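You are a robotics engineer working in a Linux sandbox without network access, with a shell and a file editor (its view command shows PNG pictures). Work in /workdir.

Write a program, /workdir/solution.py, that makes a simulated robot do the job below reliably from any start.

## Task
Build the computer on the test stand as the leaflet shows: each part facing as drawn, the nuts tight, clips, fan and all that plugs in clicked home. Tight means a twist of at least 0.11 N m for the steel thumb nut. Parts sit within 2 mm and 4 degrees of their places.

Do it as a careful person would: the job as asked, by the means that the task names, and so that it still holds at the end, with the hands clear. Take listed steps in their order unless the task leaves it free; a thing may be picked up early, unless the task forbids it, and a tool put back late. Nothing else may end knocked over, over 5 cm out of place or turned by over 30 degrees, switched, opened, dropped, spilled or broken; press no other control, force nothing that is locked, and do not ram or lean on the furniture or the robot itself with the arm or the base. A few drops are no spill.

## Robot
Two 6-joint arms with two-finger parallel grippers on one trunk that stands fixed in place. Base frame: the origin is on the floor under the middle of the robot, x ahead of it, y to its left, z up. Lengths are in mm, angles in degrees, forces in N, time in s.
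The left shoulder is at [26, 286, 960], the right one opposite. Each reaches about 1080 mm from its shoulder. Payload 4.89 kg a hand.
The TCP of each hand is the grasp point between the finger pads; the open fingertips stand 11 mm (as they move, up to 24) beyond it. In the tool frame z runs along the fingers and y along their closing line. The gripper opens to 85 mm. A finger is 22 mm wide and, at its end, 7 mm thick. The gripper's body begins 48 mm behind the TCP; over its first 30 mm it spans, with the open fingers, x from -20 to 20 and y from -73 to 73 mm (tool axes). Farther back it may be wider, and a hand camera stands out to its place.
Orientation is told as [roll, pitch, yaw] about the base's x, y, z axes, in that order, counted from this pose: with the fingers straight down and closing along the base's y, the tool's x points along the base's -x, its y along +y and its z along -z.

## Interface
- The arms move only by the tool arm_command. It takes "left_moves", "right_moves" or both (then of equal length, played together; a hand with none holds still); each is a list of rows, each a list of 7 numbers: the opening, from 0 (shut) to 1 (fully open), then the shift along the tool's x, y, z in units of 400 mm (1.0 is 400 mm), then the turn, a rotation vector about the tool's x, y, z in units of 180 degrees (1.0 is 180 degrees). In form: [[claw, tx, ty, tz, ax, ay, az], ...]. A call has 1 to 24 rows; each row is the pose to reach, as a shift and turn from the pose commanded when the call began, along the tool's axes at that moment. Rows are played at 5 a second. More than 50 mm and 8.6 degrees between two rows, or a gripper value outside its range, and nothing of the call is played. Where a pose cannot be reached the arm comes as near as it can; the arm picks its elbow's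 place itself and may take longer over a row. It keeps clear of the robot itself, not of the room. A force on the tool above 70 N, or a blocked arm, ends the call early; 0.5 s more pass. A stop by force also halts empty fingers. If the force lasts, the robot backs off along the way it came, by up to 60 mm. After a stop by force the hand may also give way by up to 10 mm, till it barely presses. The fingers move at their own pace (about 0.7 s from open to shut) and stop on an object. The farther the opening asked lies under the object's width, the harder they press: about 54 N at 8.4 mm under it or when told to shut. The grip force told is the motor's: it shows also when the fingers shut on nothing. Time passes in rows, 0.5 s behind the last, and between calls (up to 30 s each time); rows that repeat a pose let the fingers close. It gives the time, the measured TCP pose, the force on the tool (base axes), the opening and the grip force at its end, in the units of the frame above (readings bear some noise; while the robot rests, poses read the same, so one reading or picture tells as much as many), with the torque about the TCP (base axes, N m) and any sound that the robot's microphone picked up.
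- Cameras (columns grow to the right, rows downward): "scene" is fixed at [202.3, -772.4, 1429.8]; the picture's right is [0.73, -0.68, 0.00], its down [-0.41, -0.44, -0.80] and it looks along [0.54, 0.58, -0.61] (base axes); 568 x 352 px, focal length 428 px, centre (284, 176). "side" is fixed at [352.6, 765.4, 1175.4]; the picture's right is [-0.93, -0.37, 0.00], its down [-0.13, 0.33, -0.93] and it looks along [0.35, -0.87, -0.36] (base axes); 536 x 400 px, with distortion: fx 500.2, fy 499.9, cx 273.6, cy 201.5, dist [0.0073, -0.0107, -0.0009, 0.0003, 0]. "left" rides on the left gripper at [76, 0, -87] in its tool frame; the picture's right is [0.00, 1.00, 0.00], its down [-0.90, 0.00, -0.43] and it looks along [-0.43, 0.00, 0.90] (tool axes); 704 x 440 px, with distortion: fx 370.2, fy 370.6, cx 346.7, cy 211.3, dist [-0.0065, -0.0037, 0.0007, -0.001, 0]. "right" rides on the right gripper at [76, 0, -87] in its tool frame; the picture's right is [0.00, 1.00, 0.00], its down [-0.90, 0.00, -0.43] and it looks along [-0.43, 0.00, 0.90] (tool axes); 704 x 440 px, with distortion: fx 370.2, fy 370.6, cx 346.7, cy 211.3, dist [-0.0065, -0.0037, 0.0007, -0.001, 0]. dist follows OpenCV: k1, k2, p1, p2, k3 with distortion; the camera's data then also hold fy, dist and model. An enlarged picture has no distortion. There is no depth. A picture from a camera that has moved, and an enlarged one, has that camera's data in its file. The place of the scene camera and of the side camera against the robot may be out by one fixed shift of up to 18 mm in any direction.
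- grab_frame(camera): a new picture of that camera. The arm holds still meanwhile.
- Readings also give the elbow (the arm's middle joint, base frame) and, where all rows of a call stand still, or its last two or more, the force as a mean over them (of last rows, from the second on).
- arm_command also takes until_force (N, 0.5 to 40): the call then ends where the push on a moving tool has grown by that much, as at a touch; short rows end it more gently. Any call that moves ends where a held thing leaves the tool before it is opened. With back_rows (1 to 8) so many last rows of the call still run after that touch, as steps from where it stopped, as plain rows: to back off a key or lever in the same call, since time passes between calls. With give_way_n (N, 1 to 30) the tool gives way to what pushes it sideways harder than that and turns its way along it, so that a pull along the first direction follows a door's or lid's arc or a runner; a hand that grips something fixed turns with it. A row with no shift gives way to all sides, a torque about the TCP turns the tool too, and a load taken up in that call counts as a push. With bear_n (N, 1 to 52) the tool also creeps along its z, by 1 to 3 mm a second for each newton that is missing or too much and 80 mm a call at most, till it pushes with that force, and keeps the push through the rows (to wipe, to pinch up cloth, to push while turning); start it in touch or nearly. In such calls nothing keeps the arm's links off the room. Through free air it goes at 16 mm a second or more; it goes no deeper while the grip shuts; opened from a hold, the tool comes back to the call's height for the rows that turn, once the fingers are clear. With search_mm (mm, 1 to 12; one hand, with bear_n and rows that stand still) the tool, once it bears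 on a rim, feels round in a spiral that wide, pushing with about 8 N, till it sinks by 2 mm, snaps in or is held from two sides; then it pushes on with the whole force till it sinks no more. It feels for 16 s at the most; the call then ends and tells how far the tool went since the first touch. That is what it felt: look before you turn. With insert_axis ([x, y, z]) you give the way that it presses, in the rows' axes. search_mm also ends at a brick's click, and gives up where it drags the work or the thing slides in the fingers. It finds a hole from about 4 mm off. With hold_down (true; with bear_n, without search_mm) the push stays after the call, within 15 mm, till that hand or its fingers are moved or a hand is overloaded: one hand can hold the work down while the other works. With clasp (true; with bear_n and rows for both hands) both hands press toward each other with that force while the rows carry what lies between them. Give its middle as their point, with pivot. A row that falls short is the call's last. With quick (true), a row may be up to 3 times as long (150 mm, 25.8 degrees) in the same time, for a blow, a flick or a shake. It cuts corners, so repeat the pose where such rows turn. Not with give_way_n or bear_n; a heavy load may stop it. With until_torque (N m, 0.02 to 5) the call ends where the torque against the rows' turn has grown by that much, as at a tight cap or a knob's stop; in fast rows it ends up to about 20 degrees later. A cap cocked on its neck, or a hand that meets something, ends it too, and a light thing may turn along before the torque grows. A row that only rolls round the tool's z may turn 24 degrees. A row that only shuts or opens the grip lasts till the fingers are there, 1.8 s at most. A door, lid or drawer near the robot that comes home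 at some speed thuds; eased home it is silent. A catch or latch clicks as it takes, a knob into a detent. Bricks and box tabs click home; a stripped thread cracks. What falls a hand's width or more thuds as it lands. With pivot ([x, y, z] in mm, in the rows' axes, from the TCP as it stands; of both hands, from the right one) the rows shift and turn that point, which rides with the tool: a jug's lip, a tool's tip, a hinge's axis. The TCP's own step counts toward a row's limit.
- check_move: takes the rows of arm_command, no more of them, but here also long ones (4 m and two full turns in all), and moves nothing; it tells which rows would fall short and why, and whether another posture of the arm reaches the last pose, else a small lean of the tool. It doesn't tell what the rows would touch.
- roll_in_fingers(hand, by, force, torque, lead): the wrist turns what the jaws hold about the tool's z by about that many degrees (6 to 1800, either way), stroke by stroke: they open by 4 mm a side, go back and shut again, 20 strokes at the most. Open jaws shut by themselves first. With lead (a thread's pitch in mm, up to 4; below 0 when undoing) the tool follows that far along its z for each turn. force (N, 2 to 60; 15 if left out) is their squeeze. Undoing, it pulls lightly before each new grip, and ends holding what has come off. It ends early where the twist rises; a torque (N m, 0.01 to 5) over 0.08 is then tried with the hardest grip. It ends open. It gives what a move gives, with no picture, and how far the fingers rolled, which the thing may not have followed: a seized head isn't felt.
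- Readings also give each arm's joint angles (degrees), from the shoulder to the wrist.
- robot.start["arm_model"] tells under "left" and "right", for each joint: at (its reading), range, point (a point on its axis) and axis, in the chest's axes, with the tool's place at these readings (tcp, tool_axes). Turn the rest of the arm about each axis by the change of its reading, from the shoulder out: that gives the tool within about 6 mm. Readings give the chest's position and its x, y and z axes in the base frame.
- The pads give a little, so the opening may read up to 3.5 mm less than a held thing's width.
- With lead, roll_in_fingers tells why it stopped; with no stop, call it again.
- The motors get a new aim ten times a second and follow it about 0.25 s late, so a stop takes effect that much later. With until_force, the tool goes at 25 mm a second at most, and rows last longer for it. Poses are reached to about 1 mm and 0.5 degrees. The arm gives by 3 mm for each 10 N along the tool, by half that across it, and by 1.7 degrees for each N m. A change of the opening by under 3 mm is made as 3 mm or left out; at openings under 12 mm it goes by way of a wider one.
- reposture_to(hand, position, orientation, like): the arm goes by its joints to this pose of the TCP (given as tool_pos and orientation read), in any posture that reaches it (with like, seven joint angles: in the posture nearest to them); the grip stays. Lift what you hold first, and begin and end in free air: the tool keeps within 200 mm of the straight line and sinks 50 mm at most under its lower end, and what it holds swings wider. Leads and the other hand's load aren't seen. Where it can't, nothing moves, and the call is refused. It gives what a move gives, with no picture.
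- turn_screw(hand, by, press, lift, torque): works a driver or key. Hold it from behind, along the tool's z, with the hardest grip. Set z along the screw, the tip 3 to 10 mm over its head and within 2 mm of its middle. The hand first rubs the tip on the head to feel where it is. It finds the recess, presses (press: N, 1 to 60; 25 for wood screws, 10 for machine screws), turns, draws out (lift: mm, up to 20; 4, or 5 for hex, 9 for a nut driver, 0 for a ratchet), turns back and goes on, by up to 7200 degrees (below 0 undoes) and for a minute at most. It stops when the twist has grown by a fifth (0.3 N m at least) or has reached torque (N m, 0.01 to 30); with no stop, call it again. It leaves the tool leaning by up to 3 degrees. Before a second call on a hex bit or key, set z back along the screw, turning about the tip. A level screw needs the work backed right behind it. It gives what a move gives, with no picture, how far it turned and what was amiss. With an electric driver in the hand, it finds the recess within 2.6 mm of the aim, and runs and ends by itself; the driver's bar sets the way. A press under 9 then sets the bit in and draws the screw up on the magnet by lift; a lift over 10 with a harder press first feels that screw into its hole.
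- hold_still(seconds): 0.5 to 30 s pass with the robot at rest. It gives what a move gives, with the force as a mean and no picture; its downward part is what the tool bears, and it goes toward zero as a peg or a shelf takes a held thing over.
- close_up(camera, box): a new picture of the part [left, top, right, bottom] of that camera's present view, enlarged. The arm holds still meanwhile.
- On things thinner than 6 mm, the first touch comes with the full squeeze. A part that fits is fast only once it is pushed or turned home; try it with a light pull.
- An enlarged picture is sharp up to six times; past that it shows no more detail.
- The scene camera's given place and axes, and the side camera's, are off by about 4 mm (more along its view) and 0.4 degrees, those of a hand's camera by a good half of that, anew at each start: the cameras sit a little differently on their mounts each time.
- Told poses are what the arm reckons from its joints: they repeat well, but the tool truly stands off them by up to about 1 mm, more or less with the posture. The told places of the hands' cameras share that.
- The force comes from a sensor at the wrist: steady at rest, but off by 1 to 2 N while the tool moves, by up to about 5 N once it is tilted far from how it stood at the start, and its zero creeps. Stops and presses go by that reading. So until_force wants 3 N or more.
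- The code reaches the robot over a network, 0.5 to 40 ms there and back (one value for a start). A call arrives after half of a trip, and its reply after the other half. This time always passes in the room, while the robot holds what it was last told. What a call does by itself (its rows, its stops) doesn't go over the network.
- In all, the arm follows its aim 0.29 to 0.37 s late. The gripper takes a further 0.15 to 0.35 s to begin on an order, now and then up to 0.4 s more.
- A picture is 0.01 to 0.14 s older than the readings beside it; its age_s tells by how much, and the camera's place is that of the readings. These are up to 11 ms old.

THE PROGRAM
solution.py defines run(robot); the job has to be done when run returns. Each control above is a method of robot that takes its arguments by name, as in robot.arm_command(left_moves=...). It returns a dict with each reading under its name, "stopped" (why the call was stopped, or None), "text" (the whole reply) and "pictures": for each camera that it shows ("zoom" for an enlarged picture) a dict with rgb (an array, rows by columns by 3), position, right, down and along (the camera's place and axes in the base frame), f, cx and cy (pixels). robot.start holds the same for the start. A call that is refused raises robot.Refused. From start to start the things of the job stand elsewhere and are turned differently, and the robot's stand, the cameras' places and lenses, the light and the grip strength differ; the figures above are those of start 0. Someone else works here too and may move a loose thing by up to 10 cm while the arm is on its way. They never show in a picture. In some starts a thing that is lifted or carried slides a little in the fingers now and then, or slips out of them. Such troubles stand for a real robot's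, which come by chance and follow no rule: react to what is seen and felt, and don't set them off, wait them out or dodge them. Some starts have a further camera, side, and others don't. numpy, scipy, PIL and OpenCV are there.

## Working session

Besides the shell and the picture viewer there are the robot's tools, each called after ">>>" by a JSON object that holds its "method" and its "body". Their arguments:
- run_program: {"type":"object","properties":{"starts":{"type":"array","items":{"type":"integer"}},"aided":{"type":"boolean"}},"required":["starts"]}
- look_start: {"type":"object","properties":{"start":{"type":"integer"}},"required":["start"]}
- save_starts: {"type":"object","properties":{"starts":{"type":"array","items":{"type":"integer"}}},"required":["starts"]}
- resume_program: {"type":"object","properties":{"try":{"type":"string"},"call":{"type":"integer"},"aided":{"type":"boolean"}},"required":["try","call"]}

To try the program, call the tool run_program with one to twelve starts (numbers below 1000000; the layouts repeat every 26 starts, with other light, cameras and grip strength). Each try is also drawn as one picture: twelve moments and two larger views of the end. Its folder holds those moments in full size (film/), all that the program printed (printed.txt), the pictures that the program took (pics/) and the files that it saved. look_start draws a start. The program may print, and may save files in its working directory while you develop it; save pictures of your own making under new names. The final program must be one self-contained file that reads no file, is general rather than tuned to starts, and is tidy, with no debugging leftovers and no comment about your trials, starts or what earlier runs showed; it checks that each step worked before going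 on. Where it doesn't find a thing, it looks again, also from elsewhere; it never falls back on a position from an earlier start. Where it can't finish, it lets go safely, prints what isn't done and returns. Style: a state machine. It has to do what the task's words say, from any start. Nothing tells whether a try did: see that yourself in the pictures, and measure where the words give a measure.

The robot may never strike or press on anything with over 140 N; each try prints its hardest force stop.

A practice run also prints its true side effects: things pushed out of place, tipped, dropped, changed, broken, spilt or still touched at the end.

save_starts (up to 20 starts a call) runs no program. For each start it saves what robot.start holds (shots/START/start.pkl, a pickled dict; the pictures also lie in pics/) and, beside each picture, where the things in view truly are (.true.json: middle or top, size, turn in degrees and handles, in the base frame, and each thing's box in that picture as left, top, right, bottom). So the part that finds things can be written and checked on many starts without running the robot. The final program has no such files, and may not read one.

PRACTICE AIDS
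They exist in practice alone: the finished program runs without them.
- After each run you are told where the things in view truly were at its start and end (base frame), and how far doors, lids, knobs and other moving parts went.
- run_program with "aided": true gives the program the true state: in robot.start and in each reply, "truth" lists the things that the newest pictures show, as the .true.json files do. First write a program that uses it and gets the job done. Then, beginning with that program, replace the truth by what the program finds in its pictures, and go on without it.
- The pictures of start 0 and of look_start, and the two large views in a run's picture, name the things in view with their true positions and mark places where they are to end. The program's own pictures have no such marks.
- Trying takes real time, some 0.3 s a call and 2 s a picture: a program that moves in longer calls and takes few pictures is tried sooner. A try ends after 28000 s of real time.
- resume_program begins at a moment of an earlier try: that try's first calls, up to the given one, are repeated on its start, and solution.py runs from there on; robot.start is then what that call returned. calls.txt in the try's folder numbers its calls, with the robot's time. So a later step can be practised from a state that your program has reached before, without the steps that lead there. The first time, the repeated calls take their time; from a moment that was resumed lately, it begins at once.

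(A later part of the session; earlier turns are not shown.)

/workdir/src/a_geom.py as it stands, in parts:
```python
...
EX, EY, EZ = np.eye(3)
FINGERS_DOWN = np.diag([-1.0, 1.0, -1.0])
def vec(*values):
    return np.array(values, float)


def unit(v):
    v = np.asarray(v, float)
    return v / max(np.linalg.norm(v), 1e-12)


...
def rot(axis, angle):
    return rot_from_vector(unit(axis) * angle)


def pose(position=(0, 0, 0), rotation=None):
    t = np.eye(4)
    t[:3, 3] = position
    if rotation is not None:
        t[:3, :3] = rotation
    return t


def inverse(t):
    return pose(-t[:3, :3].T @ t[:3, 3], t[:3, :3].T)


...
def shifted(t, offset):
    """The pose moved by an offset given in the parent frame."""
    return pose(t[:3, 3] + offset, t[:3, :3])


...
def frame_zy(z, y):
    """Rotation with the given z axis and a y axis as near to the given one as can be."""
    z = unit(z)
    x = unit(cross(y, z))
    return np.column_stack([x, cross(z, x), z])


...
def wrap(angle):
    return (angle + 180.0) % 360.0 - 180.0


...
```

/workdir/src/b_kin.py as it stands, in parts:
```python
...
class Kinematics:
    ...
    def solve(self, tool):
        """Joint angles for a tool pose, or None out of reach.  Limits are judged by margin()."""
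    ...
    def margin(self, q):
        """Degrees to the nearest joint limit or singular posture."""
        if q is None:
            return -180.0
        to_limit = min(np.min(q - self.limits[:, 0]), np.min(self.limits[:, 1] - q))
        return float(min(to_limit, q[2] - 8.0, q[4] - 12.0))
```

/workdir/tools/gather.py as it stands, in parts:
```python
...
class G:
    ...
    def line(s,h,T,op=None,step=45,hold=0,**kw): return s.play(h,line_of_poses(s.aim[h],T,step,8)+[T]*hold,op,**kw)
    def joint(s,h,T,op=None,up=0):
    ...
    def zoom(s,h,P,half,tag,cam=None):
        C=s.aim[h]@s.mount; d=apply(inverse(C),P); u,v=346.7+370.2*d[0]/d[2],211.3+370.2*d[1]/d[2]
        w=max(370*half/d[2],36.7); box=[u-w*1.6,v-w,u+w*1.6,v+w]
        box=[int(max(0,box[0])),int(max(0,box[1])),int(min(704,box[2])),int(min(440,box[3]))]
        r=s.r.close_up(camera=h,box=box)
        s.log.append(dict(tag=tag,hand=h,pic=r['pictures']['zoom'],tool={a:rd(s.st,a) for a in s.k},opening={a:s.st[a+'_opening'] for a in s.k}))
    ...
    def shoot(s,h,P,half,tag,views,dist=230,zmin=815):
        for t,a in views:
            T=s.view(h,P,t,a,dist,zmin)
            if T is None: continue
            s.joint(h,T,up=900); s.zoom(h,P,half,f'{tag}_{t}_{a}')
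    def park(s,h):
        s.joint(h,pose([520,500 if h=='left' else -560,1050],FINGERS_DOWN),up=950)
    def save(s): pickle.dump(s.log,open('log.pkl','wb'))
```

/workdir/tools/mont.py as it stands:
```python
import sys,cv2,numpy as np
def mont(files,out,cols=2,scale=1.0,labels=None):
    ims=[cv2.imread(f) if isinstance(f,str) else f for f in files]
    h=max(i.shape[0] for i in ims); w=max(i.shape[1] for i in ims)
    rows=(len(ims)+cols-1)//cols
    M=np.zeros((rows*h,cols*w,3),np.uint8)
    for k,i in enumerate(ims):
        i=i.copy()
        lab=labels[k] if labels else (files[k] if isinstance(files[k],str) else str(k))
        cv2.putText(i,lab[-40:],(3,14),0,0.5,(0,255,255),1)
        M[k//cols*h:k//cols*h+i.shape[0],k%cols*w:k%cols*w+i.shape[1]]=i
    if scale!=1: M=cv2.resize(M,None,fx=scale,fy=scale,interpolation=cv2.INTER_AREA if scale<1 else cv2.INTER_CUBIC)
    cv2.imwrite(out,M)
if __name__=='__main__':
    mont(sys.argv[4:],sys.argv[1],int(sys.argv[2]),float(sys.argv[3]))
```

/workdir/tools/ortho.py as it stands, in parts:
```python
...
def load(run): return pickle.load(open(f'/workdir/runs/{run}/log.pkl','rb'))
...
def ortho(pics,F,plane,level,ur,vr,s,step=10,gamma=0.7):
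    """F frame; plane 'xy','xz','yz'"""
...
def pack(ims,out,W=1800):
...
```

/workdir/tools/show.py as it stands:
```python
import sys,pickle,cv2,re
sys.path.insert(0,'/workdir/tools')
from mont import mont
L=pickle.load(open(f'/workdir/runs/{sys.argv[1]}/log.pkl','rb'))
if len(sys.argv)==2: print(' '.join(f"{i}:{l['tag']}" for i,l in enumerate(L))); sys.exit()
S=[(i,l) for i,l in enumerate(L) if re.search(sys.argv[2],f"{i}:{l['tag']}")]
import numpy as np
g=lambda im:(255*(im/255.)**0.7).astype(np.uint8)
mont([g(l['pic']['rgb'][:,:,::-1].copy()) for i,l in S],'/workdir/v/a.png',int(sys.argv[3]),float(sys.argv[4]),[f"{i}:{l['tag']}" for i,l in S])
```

View /workdir/v/a.png

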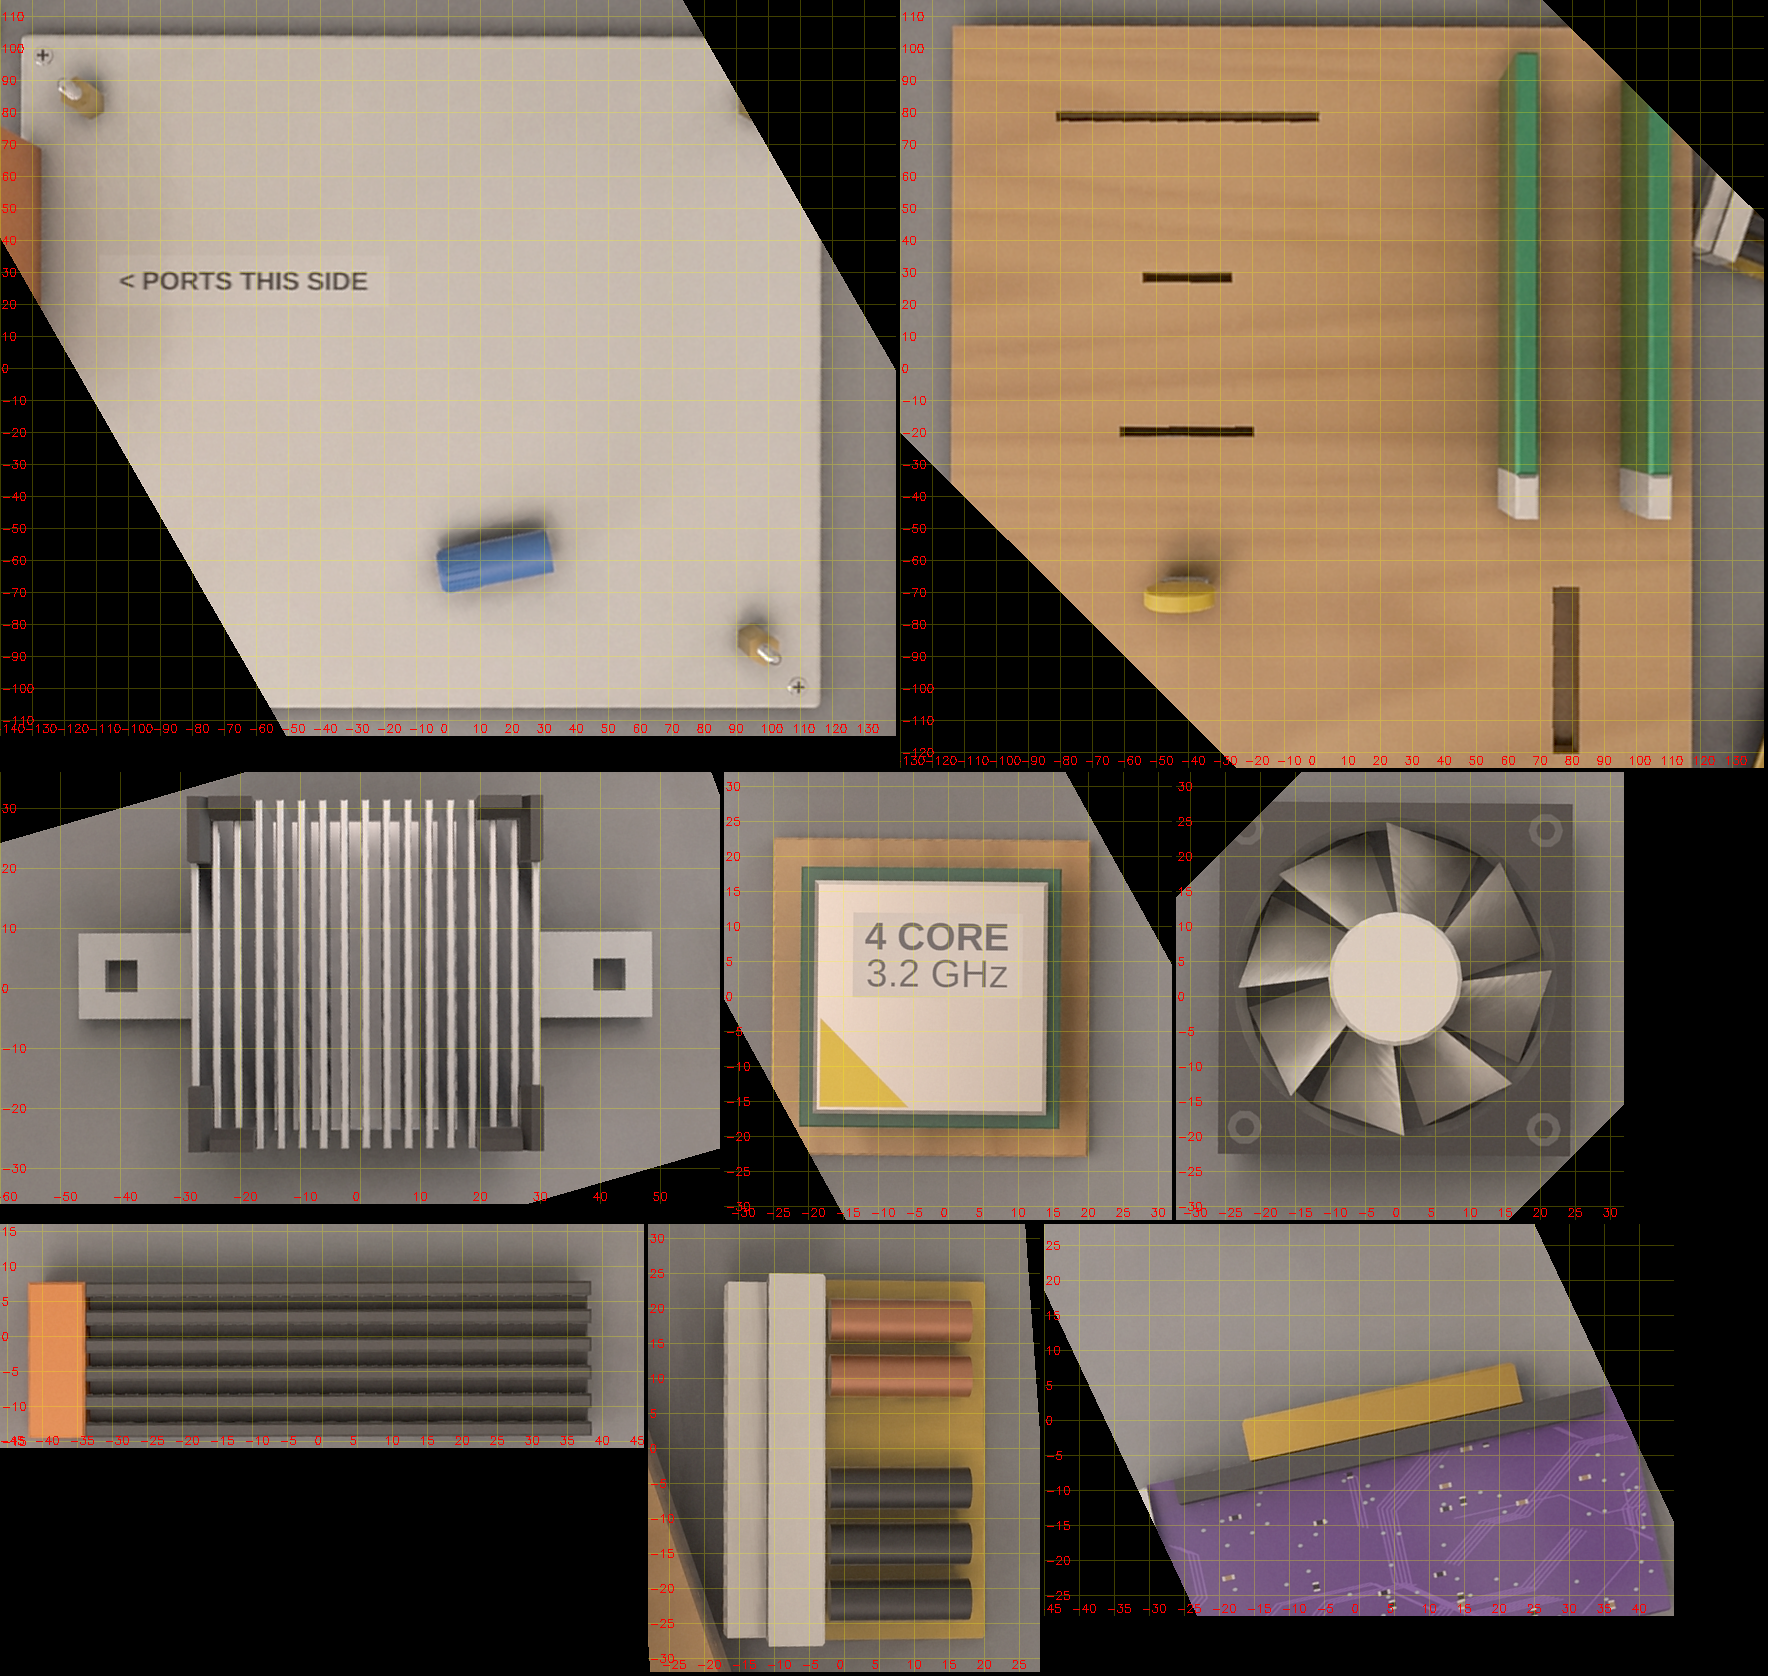

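```bash
cd /workdir; python3 - <<'E'
exec(open('/workdir/tools/ortho.py').read())
L=load('010_start2'); p=L[5]['pic']
for uv in ((88/1.2-8,62/1.2),(40/1.2,70/1.2)):
    r=p['along']+p['right']*(uv[0]-p['cx'])/p['f']+p['down']*(uv[1]-p['cy'])/p['f']
    print(p['position']+r*(746-p['position'][2])/r[2])
p=L[0]['pic']
for uv in ((675/1.2,15/1.2),):
    r=p['along']+p['right']*(uv[0]-p['cx'])/p['f']+p['down']*(uv[1]-p['cy'])/p['f']
    print(p['position']+r*(746-p['position'][2])/r[2])
E
cat src/a_geom.py src/b_kin.py tools/gather.py > solution.py; cat >> solution.py <<'E'
def tip(w): return 10.8+math.sqrt(57.5**2-(w/2-5.7)**2)-44
def run(robot):
    g=G(robot); T={}
    for t in robot.start['truth']: T.setdefault(t['name'],[]).append(t)
    S=vec(680,-60,1000)
    def show(h,tag,half,off):
        o='left' if h=='right' else 'right'; sg=1 if h=='right' else -1
        for tilt,roll in ((0,0),(0,90),(40,45),(45,135),(0,180),(80,0),(45,225),(0,270),(45,315)):
            R=rot(EX,sg*tilt)@rot(EZ,roll)@FINGERS_DOWN
            X=pose(S-R@vec(0,0,off),R)
            if g.k[h].margin(g.k[h].solve(X))<3: continue
            g.joint(h,X); g.zoom(o,S,half,f'{tag}_{tilt}_{roll}')
    def station(o,dist=260):
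        sg=1 if o=='left' else -1
        along=unit([0.0,-sg,-0.15]); R=frame_zy(along,EZ)@rot(EX,-10)
        X=pose(S-along*dist,R)@inverse(g.mount); print(g.k[o].solve(X))
        g.joint(o,X)
    def item(h,tag,p,yaw,w,ztip,half):
        R=rot(EZ,wrap(2*(yaw-90))/2)@FINGERS_DOWN
        X=pose([p[0],p[1],ztip+tip(w)],R)
        g.joint(h,shifted(X,[0,0,100]),op=min(85,w+16),up=900); f0=g.st[h+'_ft_force']
        g.line(h,X,step=25); g.line(h,X,op=0,hold=2); print(tag,g.st[h+'_opening'],g.st[h+'_grip_force'],g.st[h+'_ft_force'])
        g.line(h,shifted(X,[0,0,100]),step=25,hold=3); print('  weight',np.round(np.array(g.st[h+'_ft_force'])-f0,1),g.st[h+'_opening'])
        g.joint(h,pose(S+[0,-100 if h=='right' else 100,0],FINGERS_DOWN),up=950)
        show(h,tag,half,p[2]*0+X[2,3]-p[2])
        g.joint(h,pose(S+[0,-100 if h=='right' else 100,0],FINGERS_DOWN))
        g.joint(h,shifted(X,[0,0,100]),up=900); g.line(h,shifted(X,[0,0,0.5]),step=25); g.line(h,shifted(X,[0,0,0.5]),op=min(85,w+14),hold=2); g.line(h,shifted(X,[0,0,100]))
    def it(n,dy,w,ztip,half,h='right',i=0):
        t=T[n][i]; item(h,n.split()[0]+n.split()[-1],t['centre'],t['yaw']+dy,w,ztip,half)
    x=T['processor'][0]['centre'][0]
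    if x==690: #2
        g.park('right'); g.park('left'); station('left')
        it('network card',90,44,741.5,35); it('power module',90,52,741.5,32); it('graphics card',90,58,747.5,50); it('finned cooler',90,58,755,48); it('processor',0,38,751,26); it('storage stick',90,22,742,35)
    if x==689: #8
        g.park('right'); g.park('left'); station('left')
        it('diagnostic card',90,36,741.5,35); it('desktop memory module',0,6,765,50); item('right','cell',[800,-349,768],0,5,762,20); it('cooler fan',0,50,742,35)
        for op in (85,45,10):
            g.op['right']=op; show('right',f'grip{op}',120,-50)
    if x==699: #0
        g.park('right'); g.park('left'); station('left')
        it('cooler clip',0,13,747,22); it('steel thumb nut',0,16,743,15,i=1)
        g.park('left')
        g.shoot('right',[965,18,745],14,'beeper',[(0,0),(45,180),(45,90),(45,270),(50,135),(50,225),(50,200),(50,160)],dist=200)
    g.save()
E
```

```text
[767.34006237  87.51609405 746.        ]
[764.15845791  77.4011174  746.        ]
[766.30314223  89.38469406 746.        ]
```

>>> {"method": "run_program", "body": {"starts": [0,2,8], "aided": true}}

```text
start 0: the program ran to its end; ended at 91 s after 68 calls; force stops 0; side effects: none; picture: runs/011_start0/film.png
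truly, at the start (base frame, mm): mainboard middle [836.0, 263.0, 766.0], turned 94.0 degrees; processor middle [699.0, 20.0, 756.0], turned 1.0 degrees; finned cooler middle [685.0, -168.0, 758.0], turned 89.0 degrees; steel thumb nut middle [649.0, 299.0, 745.0], turned 78.0 degrees; steel thumb nut middle [627.0, -105.0, 745.0], turned 45.0 degrees; steel thumb nut middle [637.0, 115.0, 745.0], turned 32.0 degrees; steel thumb nut middle [632.0, -62.0, 745.0], turned 166.0 degrees; storage stick middle [693.0, -298.0, 745.0], turned -86.0 degrees; cooler clip middle [807.0, -142.0, 752.0], turned 101.0 degrees; cooler clip middle [638.0, 160.0, 746.0], turned 169.0 degrees; cooler fan middle [676.0, -454.0, 747.0], turned 30.0 degrees; desktop memory module middle [890.0, -453.0, 764.0], turned -90.0 degrees; desktop memory module middle [890.0, -491.0, 764.0], turned -90.0 degrees; power module middle [924.0, -538.0, 745.0], turned -109.0 degrees; network card middle [1029.0, -461.0, 744.0], turned -151.0 degrees; graphics card middle [719.0, -553.0, 748.0], turned -20.0 degrees
truly, at the end (base frame, mm): mainboard middle [836.0, 263.0, 766.0], turned 94.0 degrees; processor middle [699.0, 20.0, 756.0], turned 1.0 degrees; finned cooler middle [685.0, -168.0, 758.0], turned 89.0 degrees; steel thumb nut middle [649.0, 299.0, 745.0], turned 78.0 degrees; steel thumb nut middle [627.0, -104.0, 745.0], turned 44.0 degrees; steel thumb nut middle [637.0, 115.0, 745.0], turned 32.0 degrees; steel thumb nut middle [632.0, -62.0, 745.0], turned 166.0 degrees; storage stick middle [693.0, -298.0, 745.0], turned -86.0 degrees; cooler clip middle [814.0, -133.0, 752.0], turned 11.0 degrees; cooler clip middle [638.0, 160.0, 746.0], turned 169.0 degrees; cooler fan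 middle [676.0, -454.0, 747.0], turned 30.0 degrees; desktop memory module middle [890.0, -453.0, 764.0], turned -90.0 degrees; desktop memory module middle [890.0, -491.0, 764.0], turned -90.0 degrees; power module middle [924.0, -538.0, 745.0], turned -109.0 degrees; network card middle [1029.0, -461.0, 744.0], turned -151.0 degrees; graphics card middle [719.0, -553.0, 748.0], turned -20.0 degrees
[ -2.09794176  22.70327829  93.47230855 111.46366196  24.03522349
 -95.15690487]
coolerclip 0.0 43.5 [-1.4, -0.3, 21.0]
STOP stopped in row 3 (right hand): the held thing left the tool; the commanded pose is now the measured one
  weight [ 0.6 -0.2  0. ] 0.0
steelnut 15.9 53.5 [-0.5, 0.2, 0.0]
  weight [ 0.4 -0.4 -1.3] 15.9

start 2: the program ran to its end; ended at 211 s after 159 calls; force stops 0; side effects: none; picture: runs/011_start2/film.png
truly, at the start (base frame, mm): mainboard middle [885.0, 155.0, 769.0], turned -90.0 degrees; processor middle [690.0, 4.0, 756.0], turned -3.0 degrees; finned cooler middle [663.0, -100.0, 758.0], turned -90.0 degrees; steel thumb nut middle [887.0, -117.0, 751.0], turned 159.0 degrees; steel thumb nut middle [767.0, 187.0, 745.0], turned -64.0 degrees; steel thumb nut middle [684.0, 327.0, 745.0], turned -120.0 degrees; steel thumb nut middle [627.0, 28.0, 745.0], turned 48.0 degrees; storage stick middle [701.0, -306.0, 745.0], turned -92.0 degrees; cooler clip middle [750.0, 29.0, 746.0], turned 65.0 degrees; cooler clip middle [768.0, 233.0, 746.0], turned -136.0 degrees; cooler fan middle [675.0, -208.0, 747.0], turned 158.0 degrees; desktop memory module middle [890.0, -453.0, 764.0], turned -90.0 degrees; desktop memory module middle [890.0, -491.0, 764.0], turned -90.0 degrees; power module middle [662.0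, -407.0, 745.0], turned 160.0 degrees; network card middle [670.0, -545.0, 744.0], turned 176.0 degrees; graphics card middle [816.0, -142.0, 754.0], turned 93.0 degrees
truly, at the end (base frame, mm): mainboard middle [885.0, 155.0, 769.0], turned -90.0 degrees; processor middle [689.0, 4.0, 756.0], turned -3.0 degrees; finned cooler middle [663.0, -99.0, 758.0], turned -90.0 degrees; steel thumb nut middle [887.0, -117.0, 751.0], turned 159.0 degrees; steel thumb nut middle [767.0, 187.0, 745.0], turned -64.0 degrees; steel thumb nut middle [684.0, 327.0, 745.0], turned -120.0 degrees; steel thumb nut middle [627.0, 28.0, 745.0], turned 48.0 degrees; storage stick middle [702.0, -306.0, 745.0], turned -92.0 degrees; cooler clip middle [750.0, 29.0, 746.0], turned 65.0 degrees; cooler clip middle [768.0, 233.0, 746.0], turned -136.0 degrees; cooler fan middle [675.0, -208.0, 747.0], turned 158.0 degrees; desktop memory module middle [890.0, -453.0, 764.0], turned -90.0 degrees; desktop memory module middle [890.0, -491.0, 764.0], turned -90.0 degrees; power module middle [662.0, -407.0, 745.0], turned 160.0 degrees; network card middle [670.0, -545.0, 744.0], turned 176.0 degrees; graphics card middle [816.0, -143.0, 754.0], turned 93.0 degrees
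[ -2.11880622  22.70343537  93.50186418 111.44674893  24.03694579
 -95.20795701]
networkcard 44.0 69.1 [0.2, 0.0, 1.6]
  weight [ 0.   0.  -1.3] 44.0
powermodule 52.0 67.9 [-0.2, 0.3, 0.7]
  weight [-0.4 -0.2 -1.2] 52.0
graphicscard 58.0 68.9 [-0.1, 0.3, 0.7]
  weight [ 0.9 -0.2 -1.1] 58.0
finnedcooler 58.0 68.6 [0.6, 0.1, 0.5]
  weight [-0.1  0.4 -2.3] 58.0
processorprocessor 37.2 69.0 [0.3, 0.4, 0.2]
  weight [ 0.  0. -1.] 37.2
storagestick 22.0 70.4 [0.8, 0.6, 0.9]
  weight [ 0.1  0.7 -0.3] 22.0

start 8: the program ran to its end; ended at 195 s after 155 calls; force stops 0; side effects: none; picture: runs/011_start8/film.png
truly, at the start (base frame, mm): mainboard middle [873.0, 128.0, 769.0], turned -94.0 degrees; processor middle [689.0, -21.0, 756.0], turned -26.0 degrees; finned cooler middle [647.0, -134.0, 758.0], turned 146.0 degrees; steel thumb nut middle [628.0, -25.0, 745.0], turned -38.0 degrees; steel thumb nut middle [679.0, 253.0, 757.0], turned 111.0 degrees; steel thumb nut middle [802.0, -151.0, 751.0], turned 63.0 degrees; storage stick middle [685.0, -299.0, 745.0], turned 101.0 degrees; cooler clip middle [699.0, 302.0, 746.0], turned -30.0 degrees; cooler clip middle [645.0, 291.0, 746.0], turned -84.0 degrees; cooler fan middle [650.0, -443.0, 747.0], turned -92.0 degrees; desktop memory module middle [890.0, -453.0, 764.0], turned -90.0 degrees; desktop memory module middle [890.0, -491.0, 764.0], turned -90.0 degrees; power module middle [662.0, -526.0, 745.0], turned 170.0 degrees; network card middle [906.0, -141.0, 750.0], turned 158.0 degrees; graphics card middle [941.0, -352.0, 777.0], turned -90.0 degrees; diagnostic card middle [655.0, -380.0, 744.0], turned 174.0 degrees
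truly, at the end (base frame, mm): mainboard middle [873.0, 128.0, 769.0], turned -94.0 degrees; processor middle [689.0, -21.0, 756.0], turned -26.0 degrees; finned cooler middle [647.0, -134.0, 758.0], turned 146.0 degrees; steel thumb nut middle [628.0, -25.0, 745.0], turned -38.0 degrees; steel thumb nut middle [679.0, 253.0, 757.0], turned 111.0 degrees; steel thumb nut middle [802.0, -151.0, 751.0], turned 63.0 degrees; storage stick middle [685.0, -299.0, 745.0], turned 101.0 degrees; cooler clip middle [699.0, 302.0, 746.0], turned -30.0 degrees; cooler clip middle [645.0, 291.0, 746.0], turned -84.0 degrees; cooler fan middle [650.0, -443.0, 747.0], turned -92.0 degrees; desktop memory module middle [890.0, -453.0, 764.0], turned -90.0 degrees; desktop memory module middle [890.0, -491.0, 764.0], turned -90.0 degrees; power module middle [662.0, -526.0, 745.0], turned 170.0 degrees; network card middle [906.0, -141.0, 750.0], turned 158.0 degrees; graphics card middle [941.0, -352.0, 777.0], turned -90.0 degrees; diagnostic card middle [656.0, -380.0, 744.0], turned 174.0 degrees
[ -2.11598724  22.69797828  93.47974811 111.42547493  24.0367121
 -95.20105979]
diagnosticcard 40.0 60.2 [0.5, 0.1, 0.5]
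  weight [ 0.5 -0.1 -1.1] 40.0
desktopmodule 6.5 59.9 [0.3, 0.3, -0.1]
  weight [ 0.1 -0.5 -1. ] 6.5
cell 4.7 58.5 [0.1, 0.5, 0.3]
  weight [ 0.  -0.1 -0.6] 4.7
coolerfan 49.9 60.6 [0.5, -0.2, 2.2]
  weight [ 0.4 -0.3 -0.4] 49.9
```

```bash
cd /workdir; python3 tools/show.py 011_start2; python3 tools/show.py 011_start8;python3 tools/show.py 011_start0; python3 tools/show.py 011_start2 '(network|graphics|power|finned).*_(80_0|45_135|0_90)$' 3 0.8; cp v/a.png v/b.png; python3 tools/show.py 011_start8 '(diag|desk|cell).*_(80_0|45_135|0_90)$|grip(85|10)_0_(0|90)' 4 0.65
```

```text
0:networkcard_0_0 1:networkcard_0_90 2:networkcard_40_45 3:networkcard_45_135 4:networkcard_0_180 5:networkcard_45_225 6:networkcard_0_270 7:networkcard_45_315 8:powermodule_0_0 9:powermodule_0_90 10:powermodule_40_45 11:powermodule_45_135 12:powermodule_0_180 13:powermodule_45_225 14:powermodule_0_270 15:powermodule_45_315 16:graphicscard_0_0 17:graphicscard_0_90 18:graphicscard_40_45 19:graphicscard_45_135 20:graphicscard_0_180 21:graphicscard_45_225 22:graphicscard_0_270 23:graphicscard_45_315 24:finnedcooler_0_0 25:finnedcooler_0_90 26:finnedcooler_40_45 27:finnedcooler_45_135 28:finnedcooler_0_180 29:finnedcooler_45_225 30:finnedcooler_0_270 31:finnedcooler_45_315 32:processorprocessor_0_0 33:processorprocessor_0_90 34:processorprocessor_40_45 35:processorprocessor_45_135 36:processorprocessor_0_180 37:processorprocessor_45_225 38:processorprocessor_0_270 39:processorprocessor_45_315 40:storagestick_0_0 41:storagestick_0_90 42:storagestick_40_45 43:storagestick_45_135 44:storagestick_0_180 45:storagestick_45_225 46:storagestick_0_270 47:storagestick_45_315
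0:diagnosticcard_0_0 1:diagnosticcard_0_90 2:diagnosticcard_40_45 3:diagnosticcard_45_135 4:diagnosticcard_0_180 5:diagnosticcard_45_225 6:diagnosticcard_0_270 7:diagnosticcard_45_315 8:desktopmodule_0_0 9:desktopmodule_0_90 10:desktopmodule_40_45 11:desktopmodule_45_135 12:desktopmodule_0_180 13:desktopmodule_45_225 14:desktopmodule_0_270 15:desktopmodule_45_315 16:cell_0_0 17:cell_0_90 18:cell_40_45 19:cell_45_135 20:cell_0_180 21:cell_45_225 22:cell_0_270 23:cell_45_315 24:coolerfan_0_0 25:coolerfan_0_90 26:coolerfan_40_45 27:coolerfan_45_135 28:coolerfan_0_180 29:coolerfan_45_225 30:coolerfan_0_270 31:coolerfan_45_315 32:grip85_0_0 33:grip85_0_90 34:grip85_40_45 35:grip85_45_135 36:grip85_0_180 37:grip85_45_225 38:grip85_0_270 39:grip85_45_315 40:grip45_0_0 41:grip45_0_90 42:grip45_40_45 43:grip45_45_135 44:grip45_0_180 45:grip45_45_225 46:grip45_0_270 47:grip45_45_315 48:grip10_0_0 49:grip10_0_90 50:grip10_40_45 51:grip10_45_135 52:grip10_0_180 53:grip10_45_225 54:grip10_0_270 55:grip10_45_315
0:coolerclip_0_0 1:coolerclip_0_90 2:coolerclip_40_45 3:coolerclip_45_135 4:coolerclip_0_180 5:coolerclip_45_225 6:coolerclip_0_270 7:coolerclip_45_315 8:steelnut_0_0 9:steelnut_0_90 10:steelnut_40_45 11:steelnut_45_135 12:steelnut_0_180 13:steelnut_45_225 14:steelnut_0_270 15:steelnut_45_315 16:beeper_0_0 17:beeper_45_180 18:beeper_45_270 19:beeper_50_225 20:beeper_50_200 21:beeper_50_160
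```

View /workdir/v/b.png

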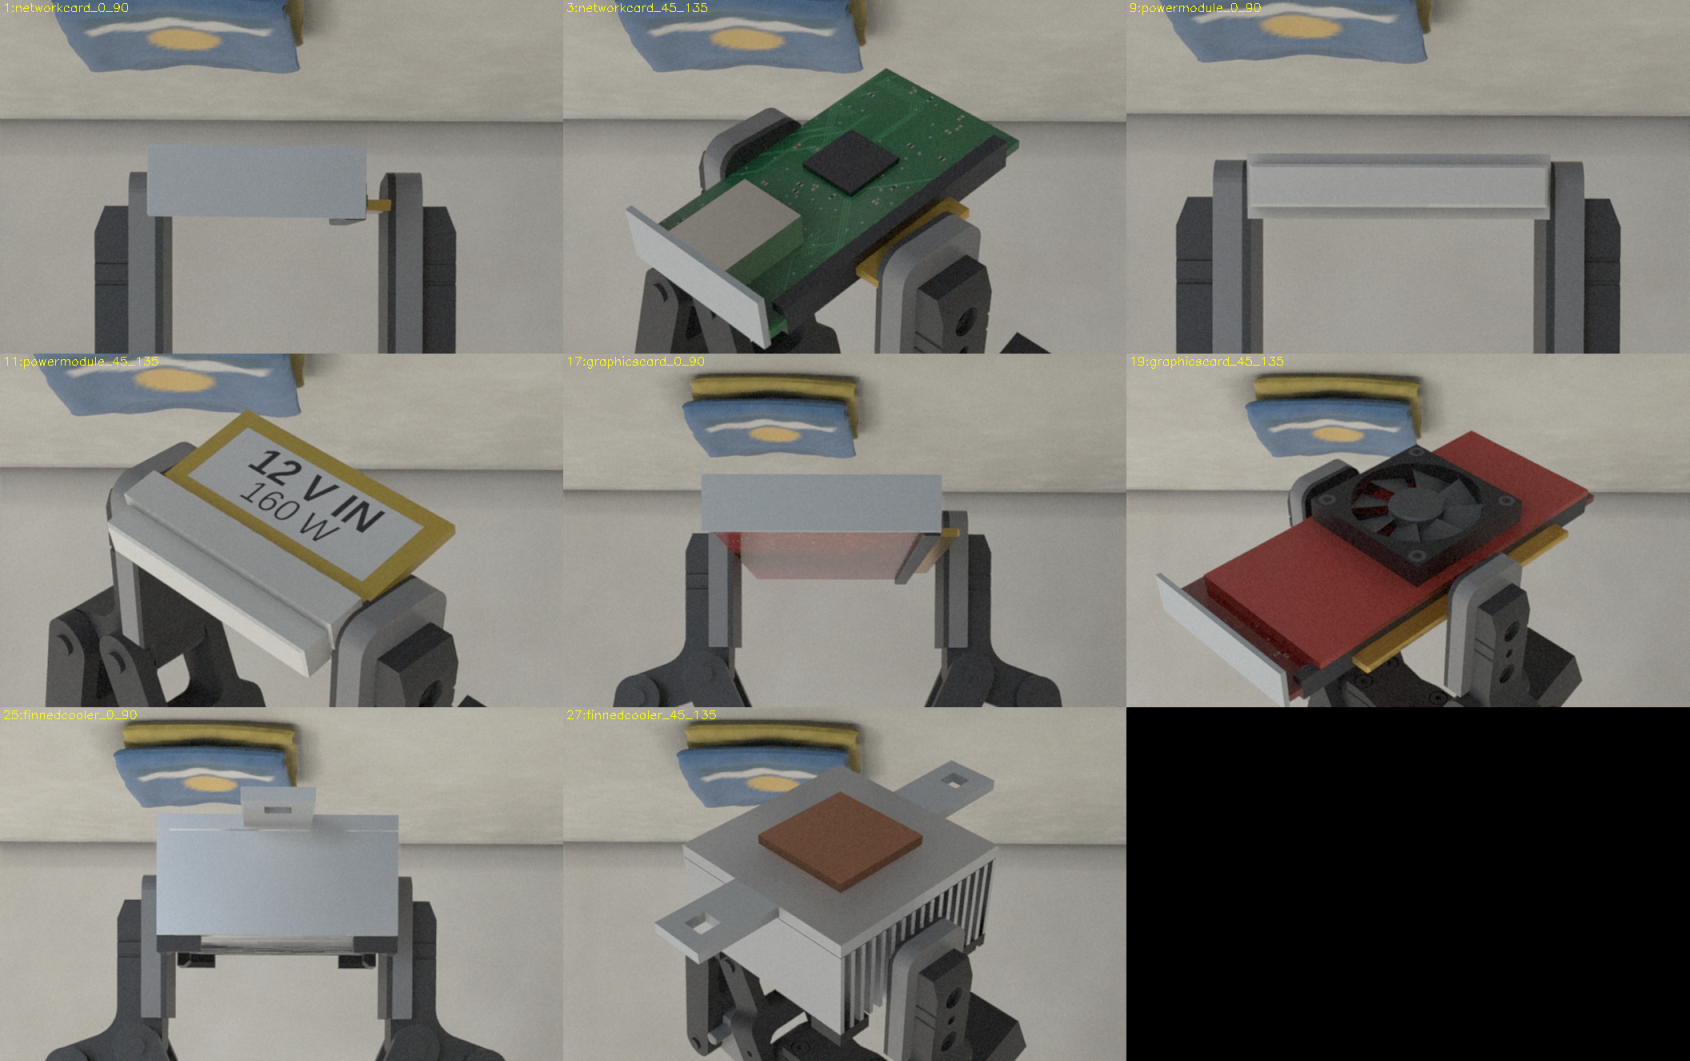

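View /workdir/v/a.png

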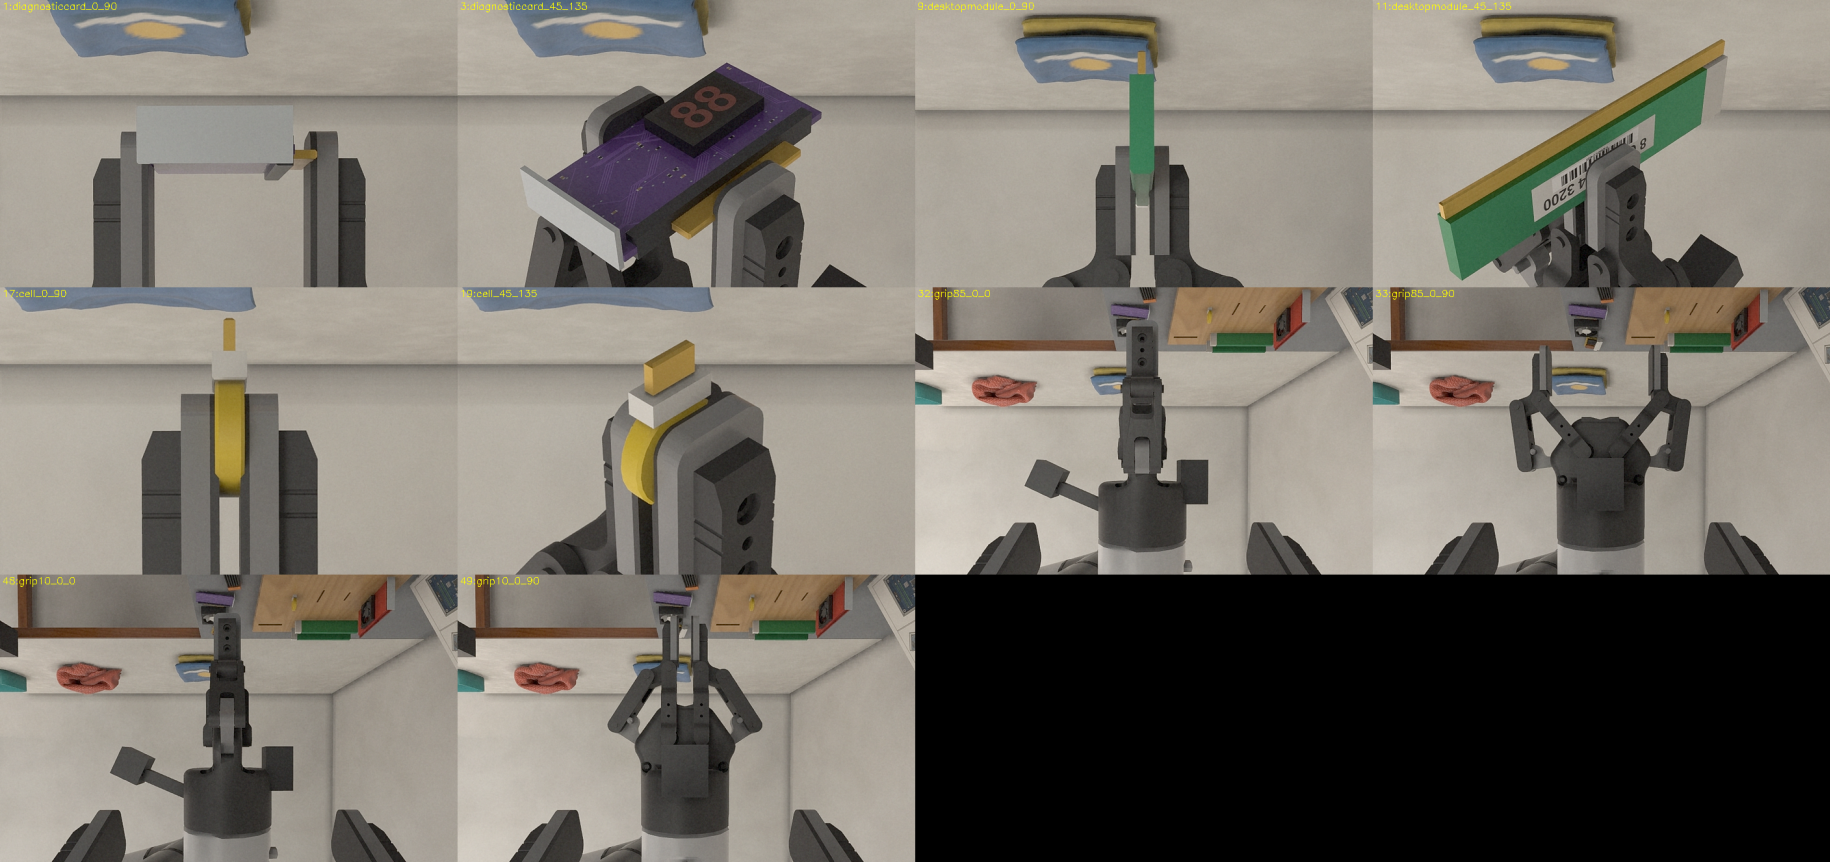

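```bash
cd /workdir; python3 - <<'E'
exec(open('/workdir/tools/ortho.py').read())
L=load('011_start8'); L2=load('011_start2'); L0=load('011_start0')
def o(L,i,plane,lev,ur,vr,s,step=10): return ortho([L[i]['pic']],L[i]['tool']['right'],plane,lev,ur,vr,s,step)
ims=[o(L,32,'xz',0,(-70,110),(-190,30),3),o(L,33,'yz',0,(-85,85),(-190,30),3),o(L,49,'yz',0,(-85,85),(-190,30),3),
o(L,17,'yz',0,(-20,20),(-15,45),7,5),o(L,16,'xz',-3,(-20,20),(-15,45),7,5),o(L,8,'xz',-3,(-72,72),(0,48),7,5),
o(L2,8,'xz',0,(-25,25),(5,30),9,5),o(L2,32,'xz',0,(-22,22),(5,30),9,5),o(L2,24,'xz',-29,(-60,60),(-10,40),6,5),o(L0,8,'xz',0,(-15,15),(5,32),9,5)]
L0=load('011_start0')
ims+=[ortho([L0[16]['pic']],pose([965,18,746]),'xy',0,(-14,14),(-14,14),12,5)]
pack(ims,'v/a.png')
E
```

```text
(no output)
```

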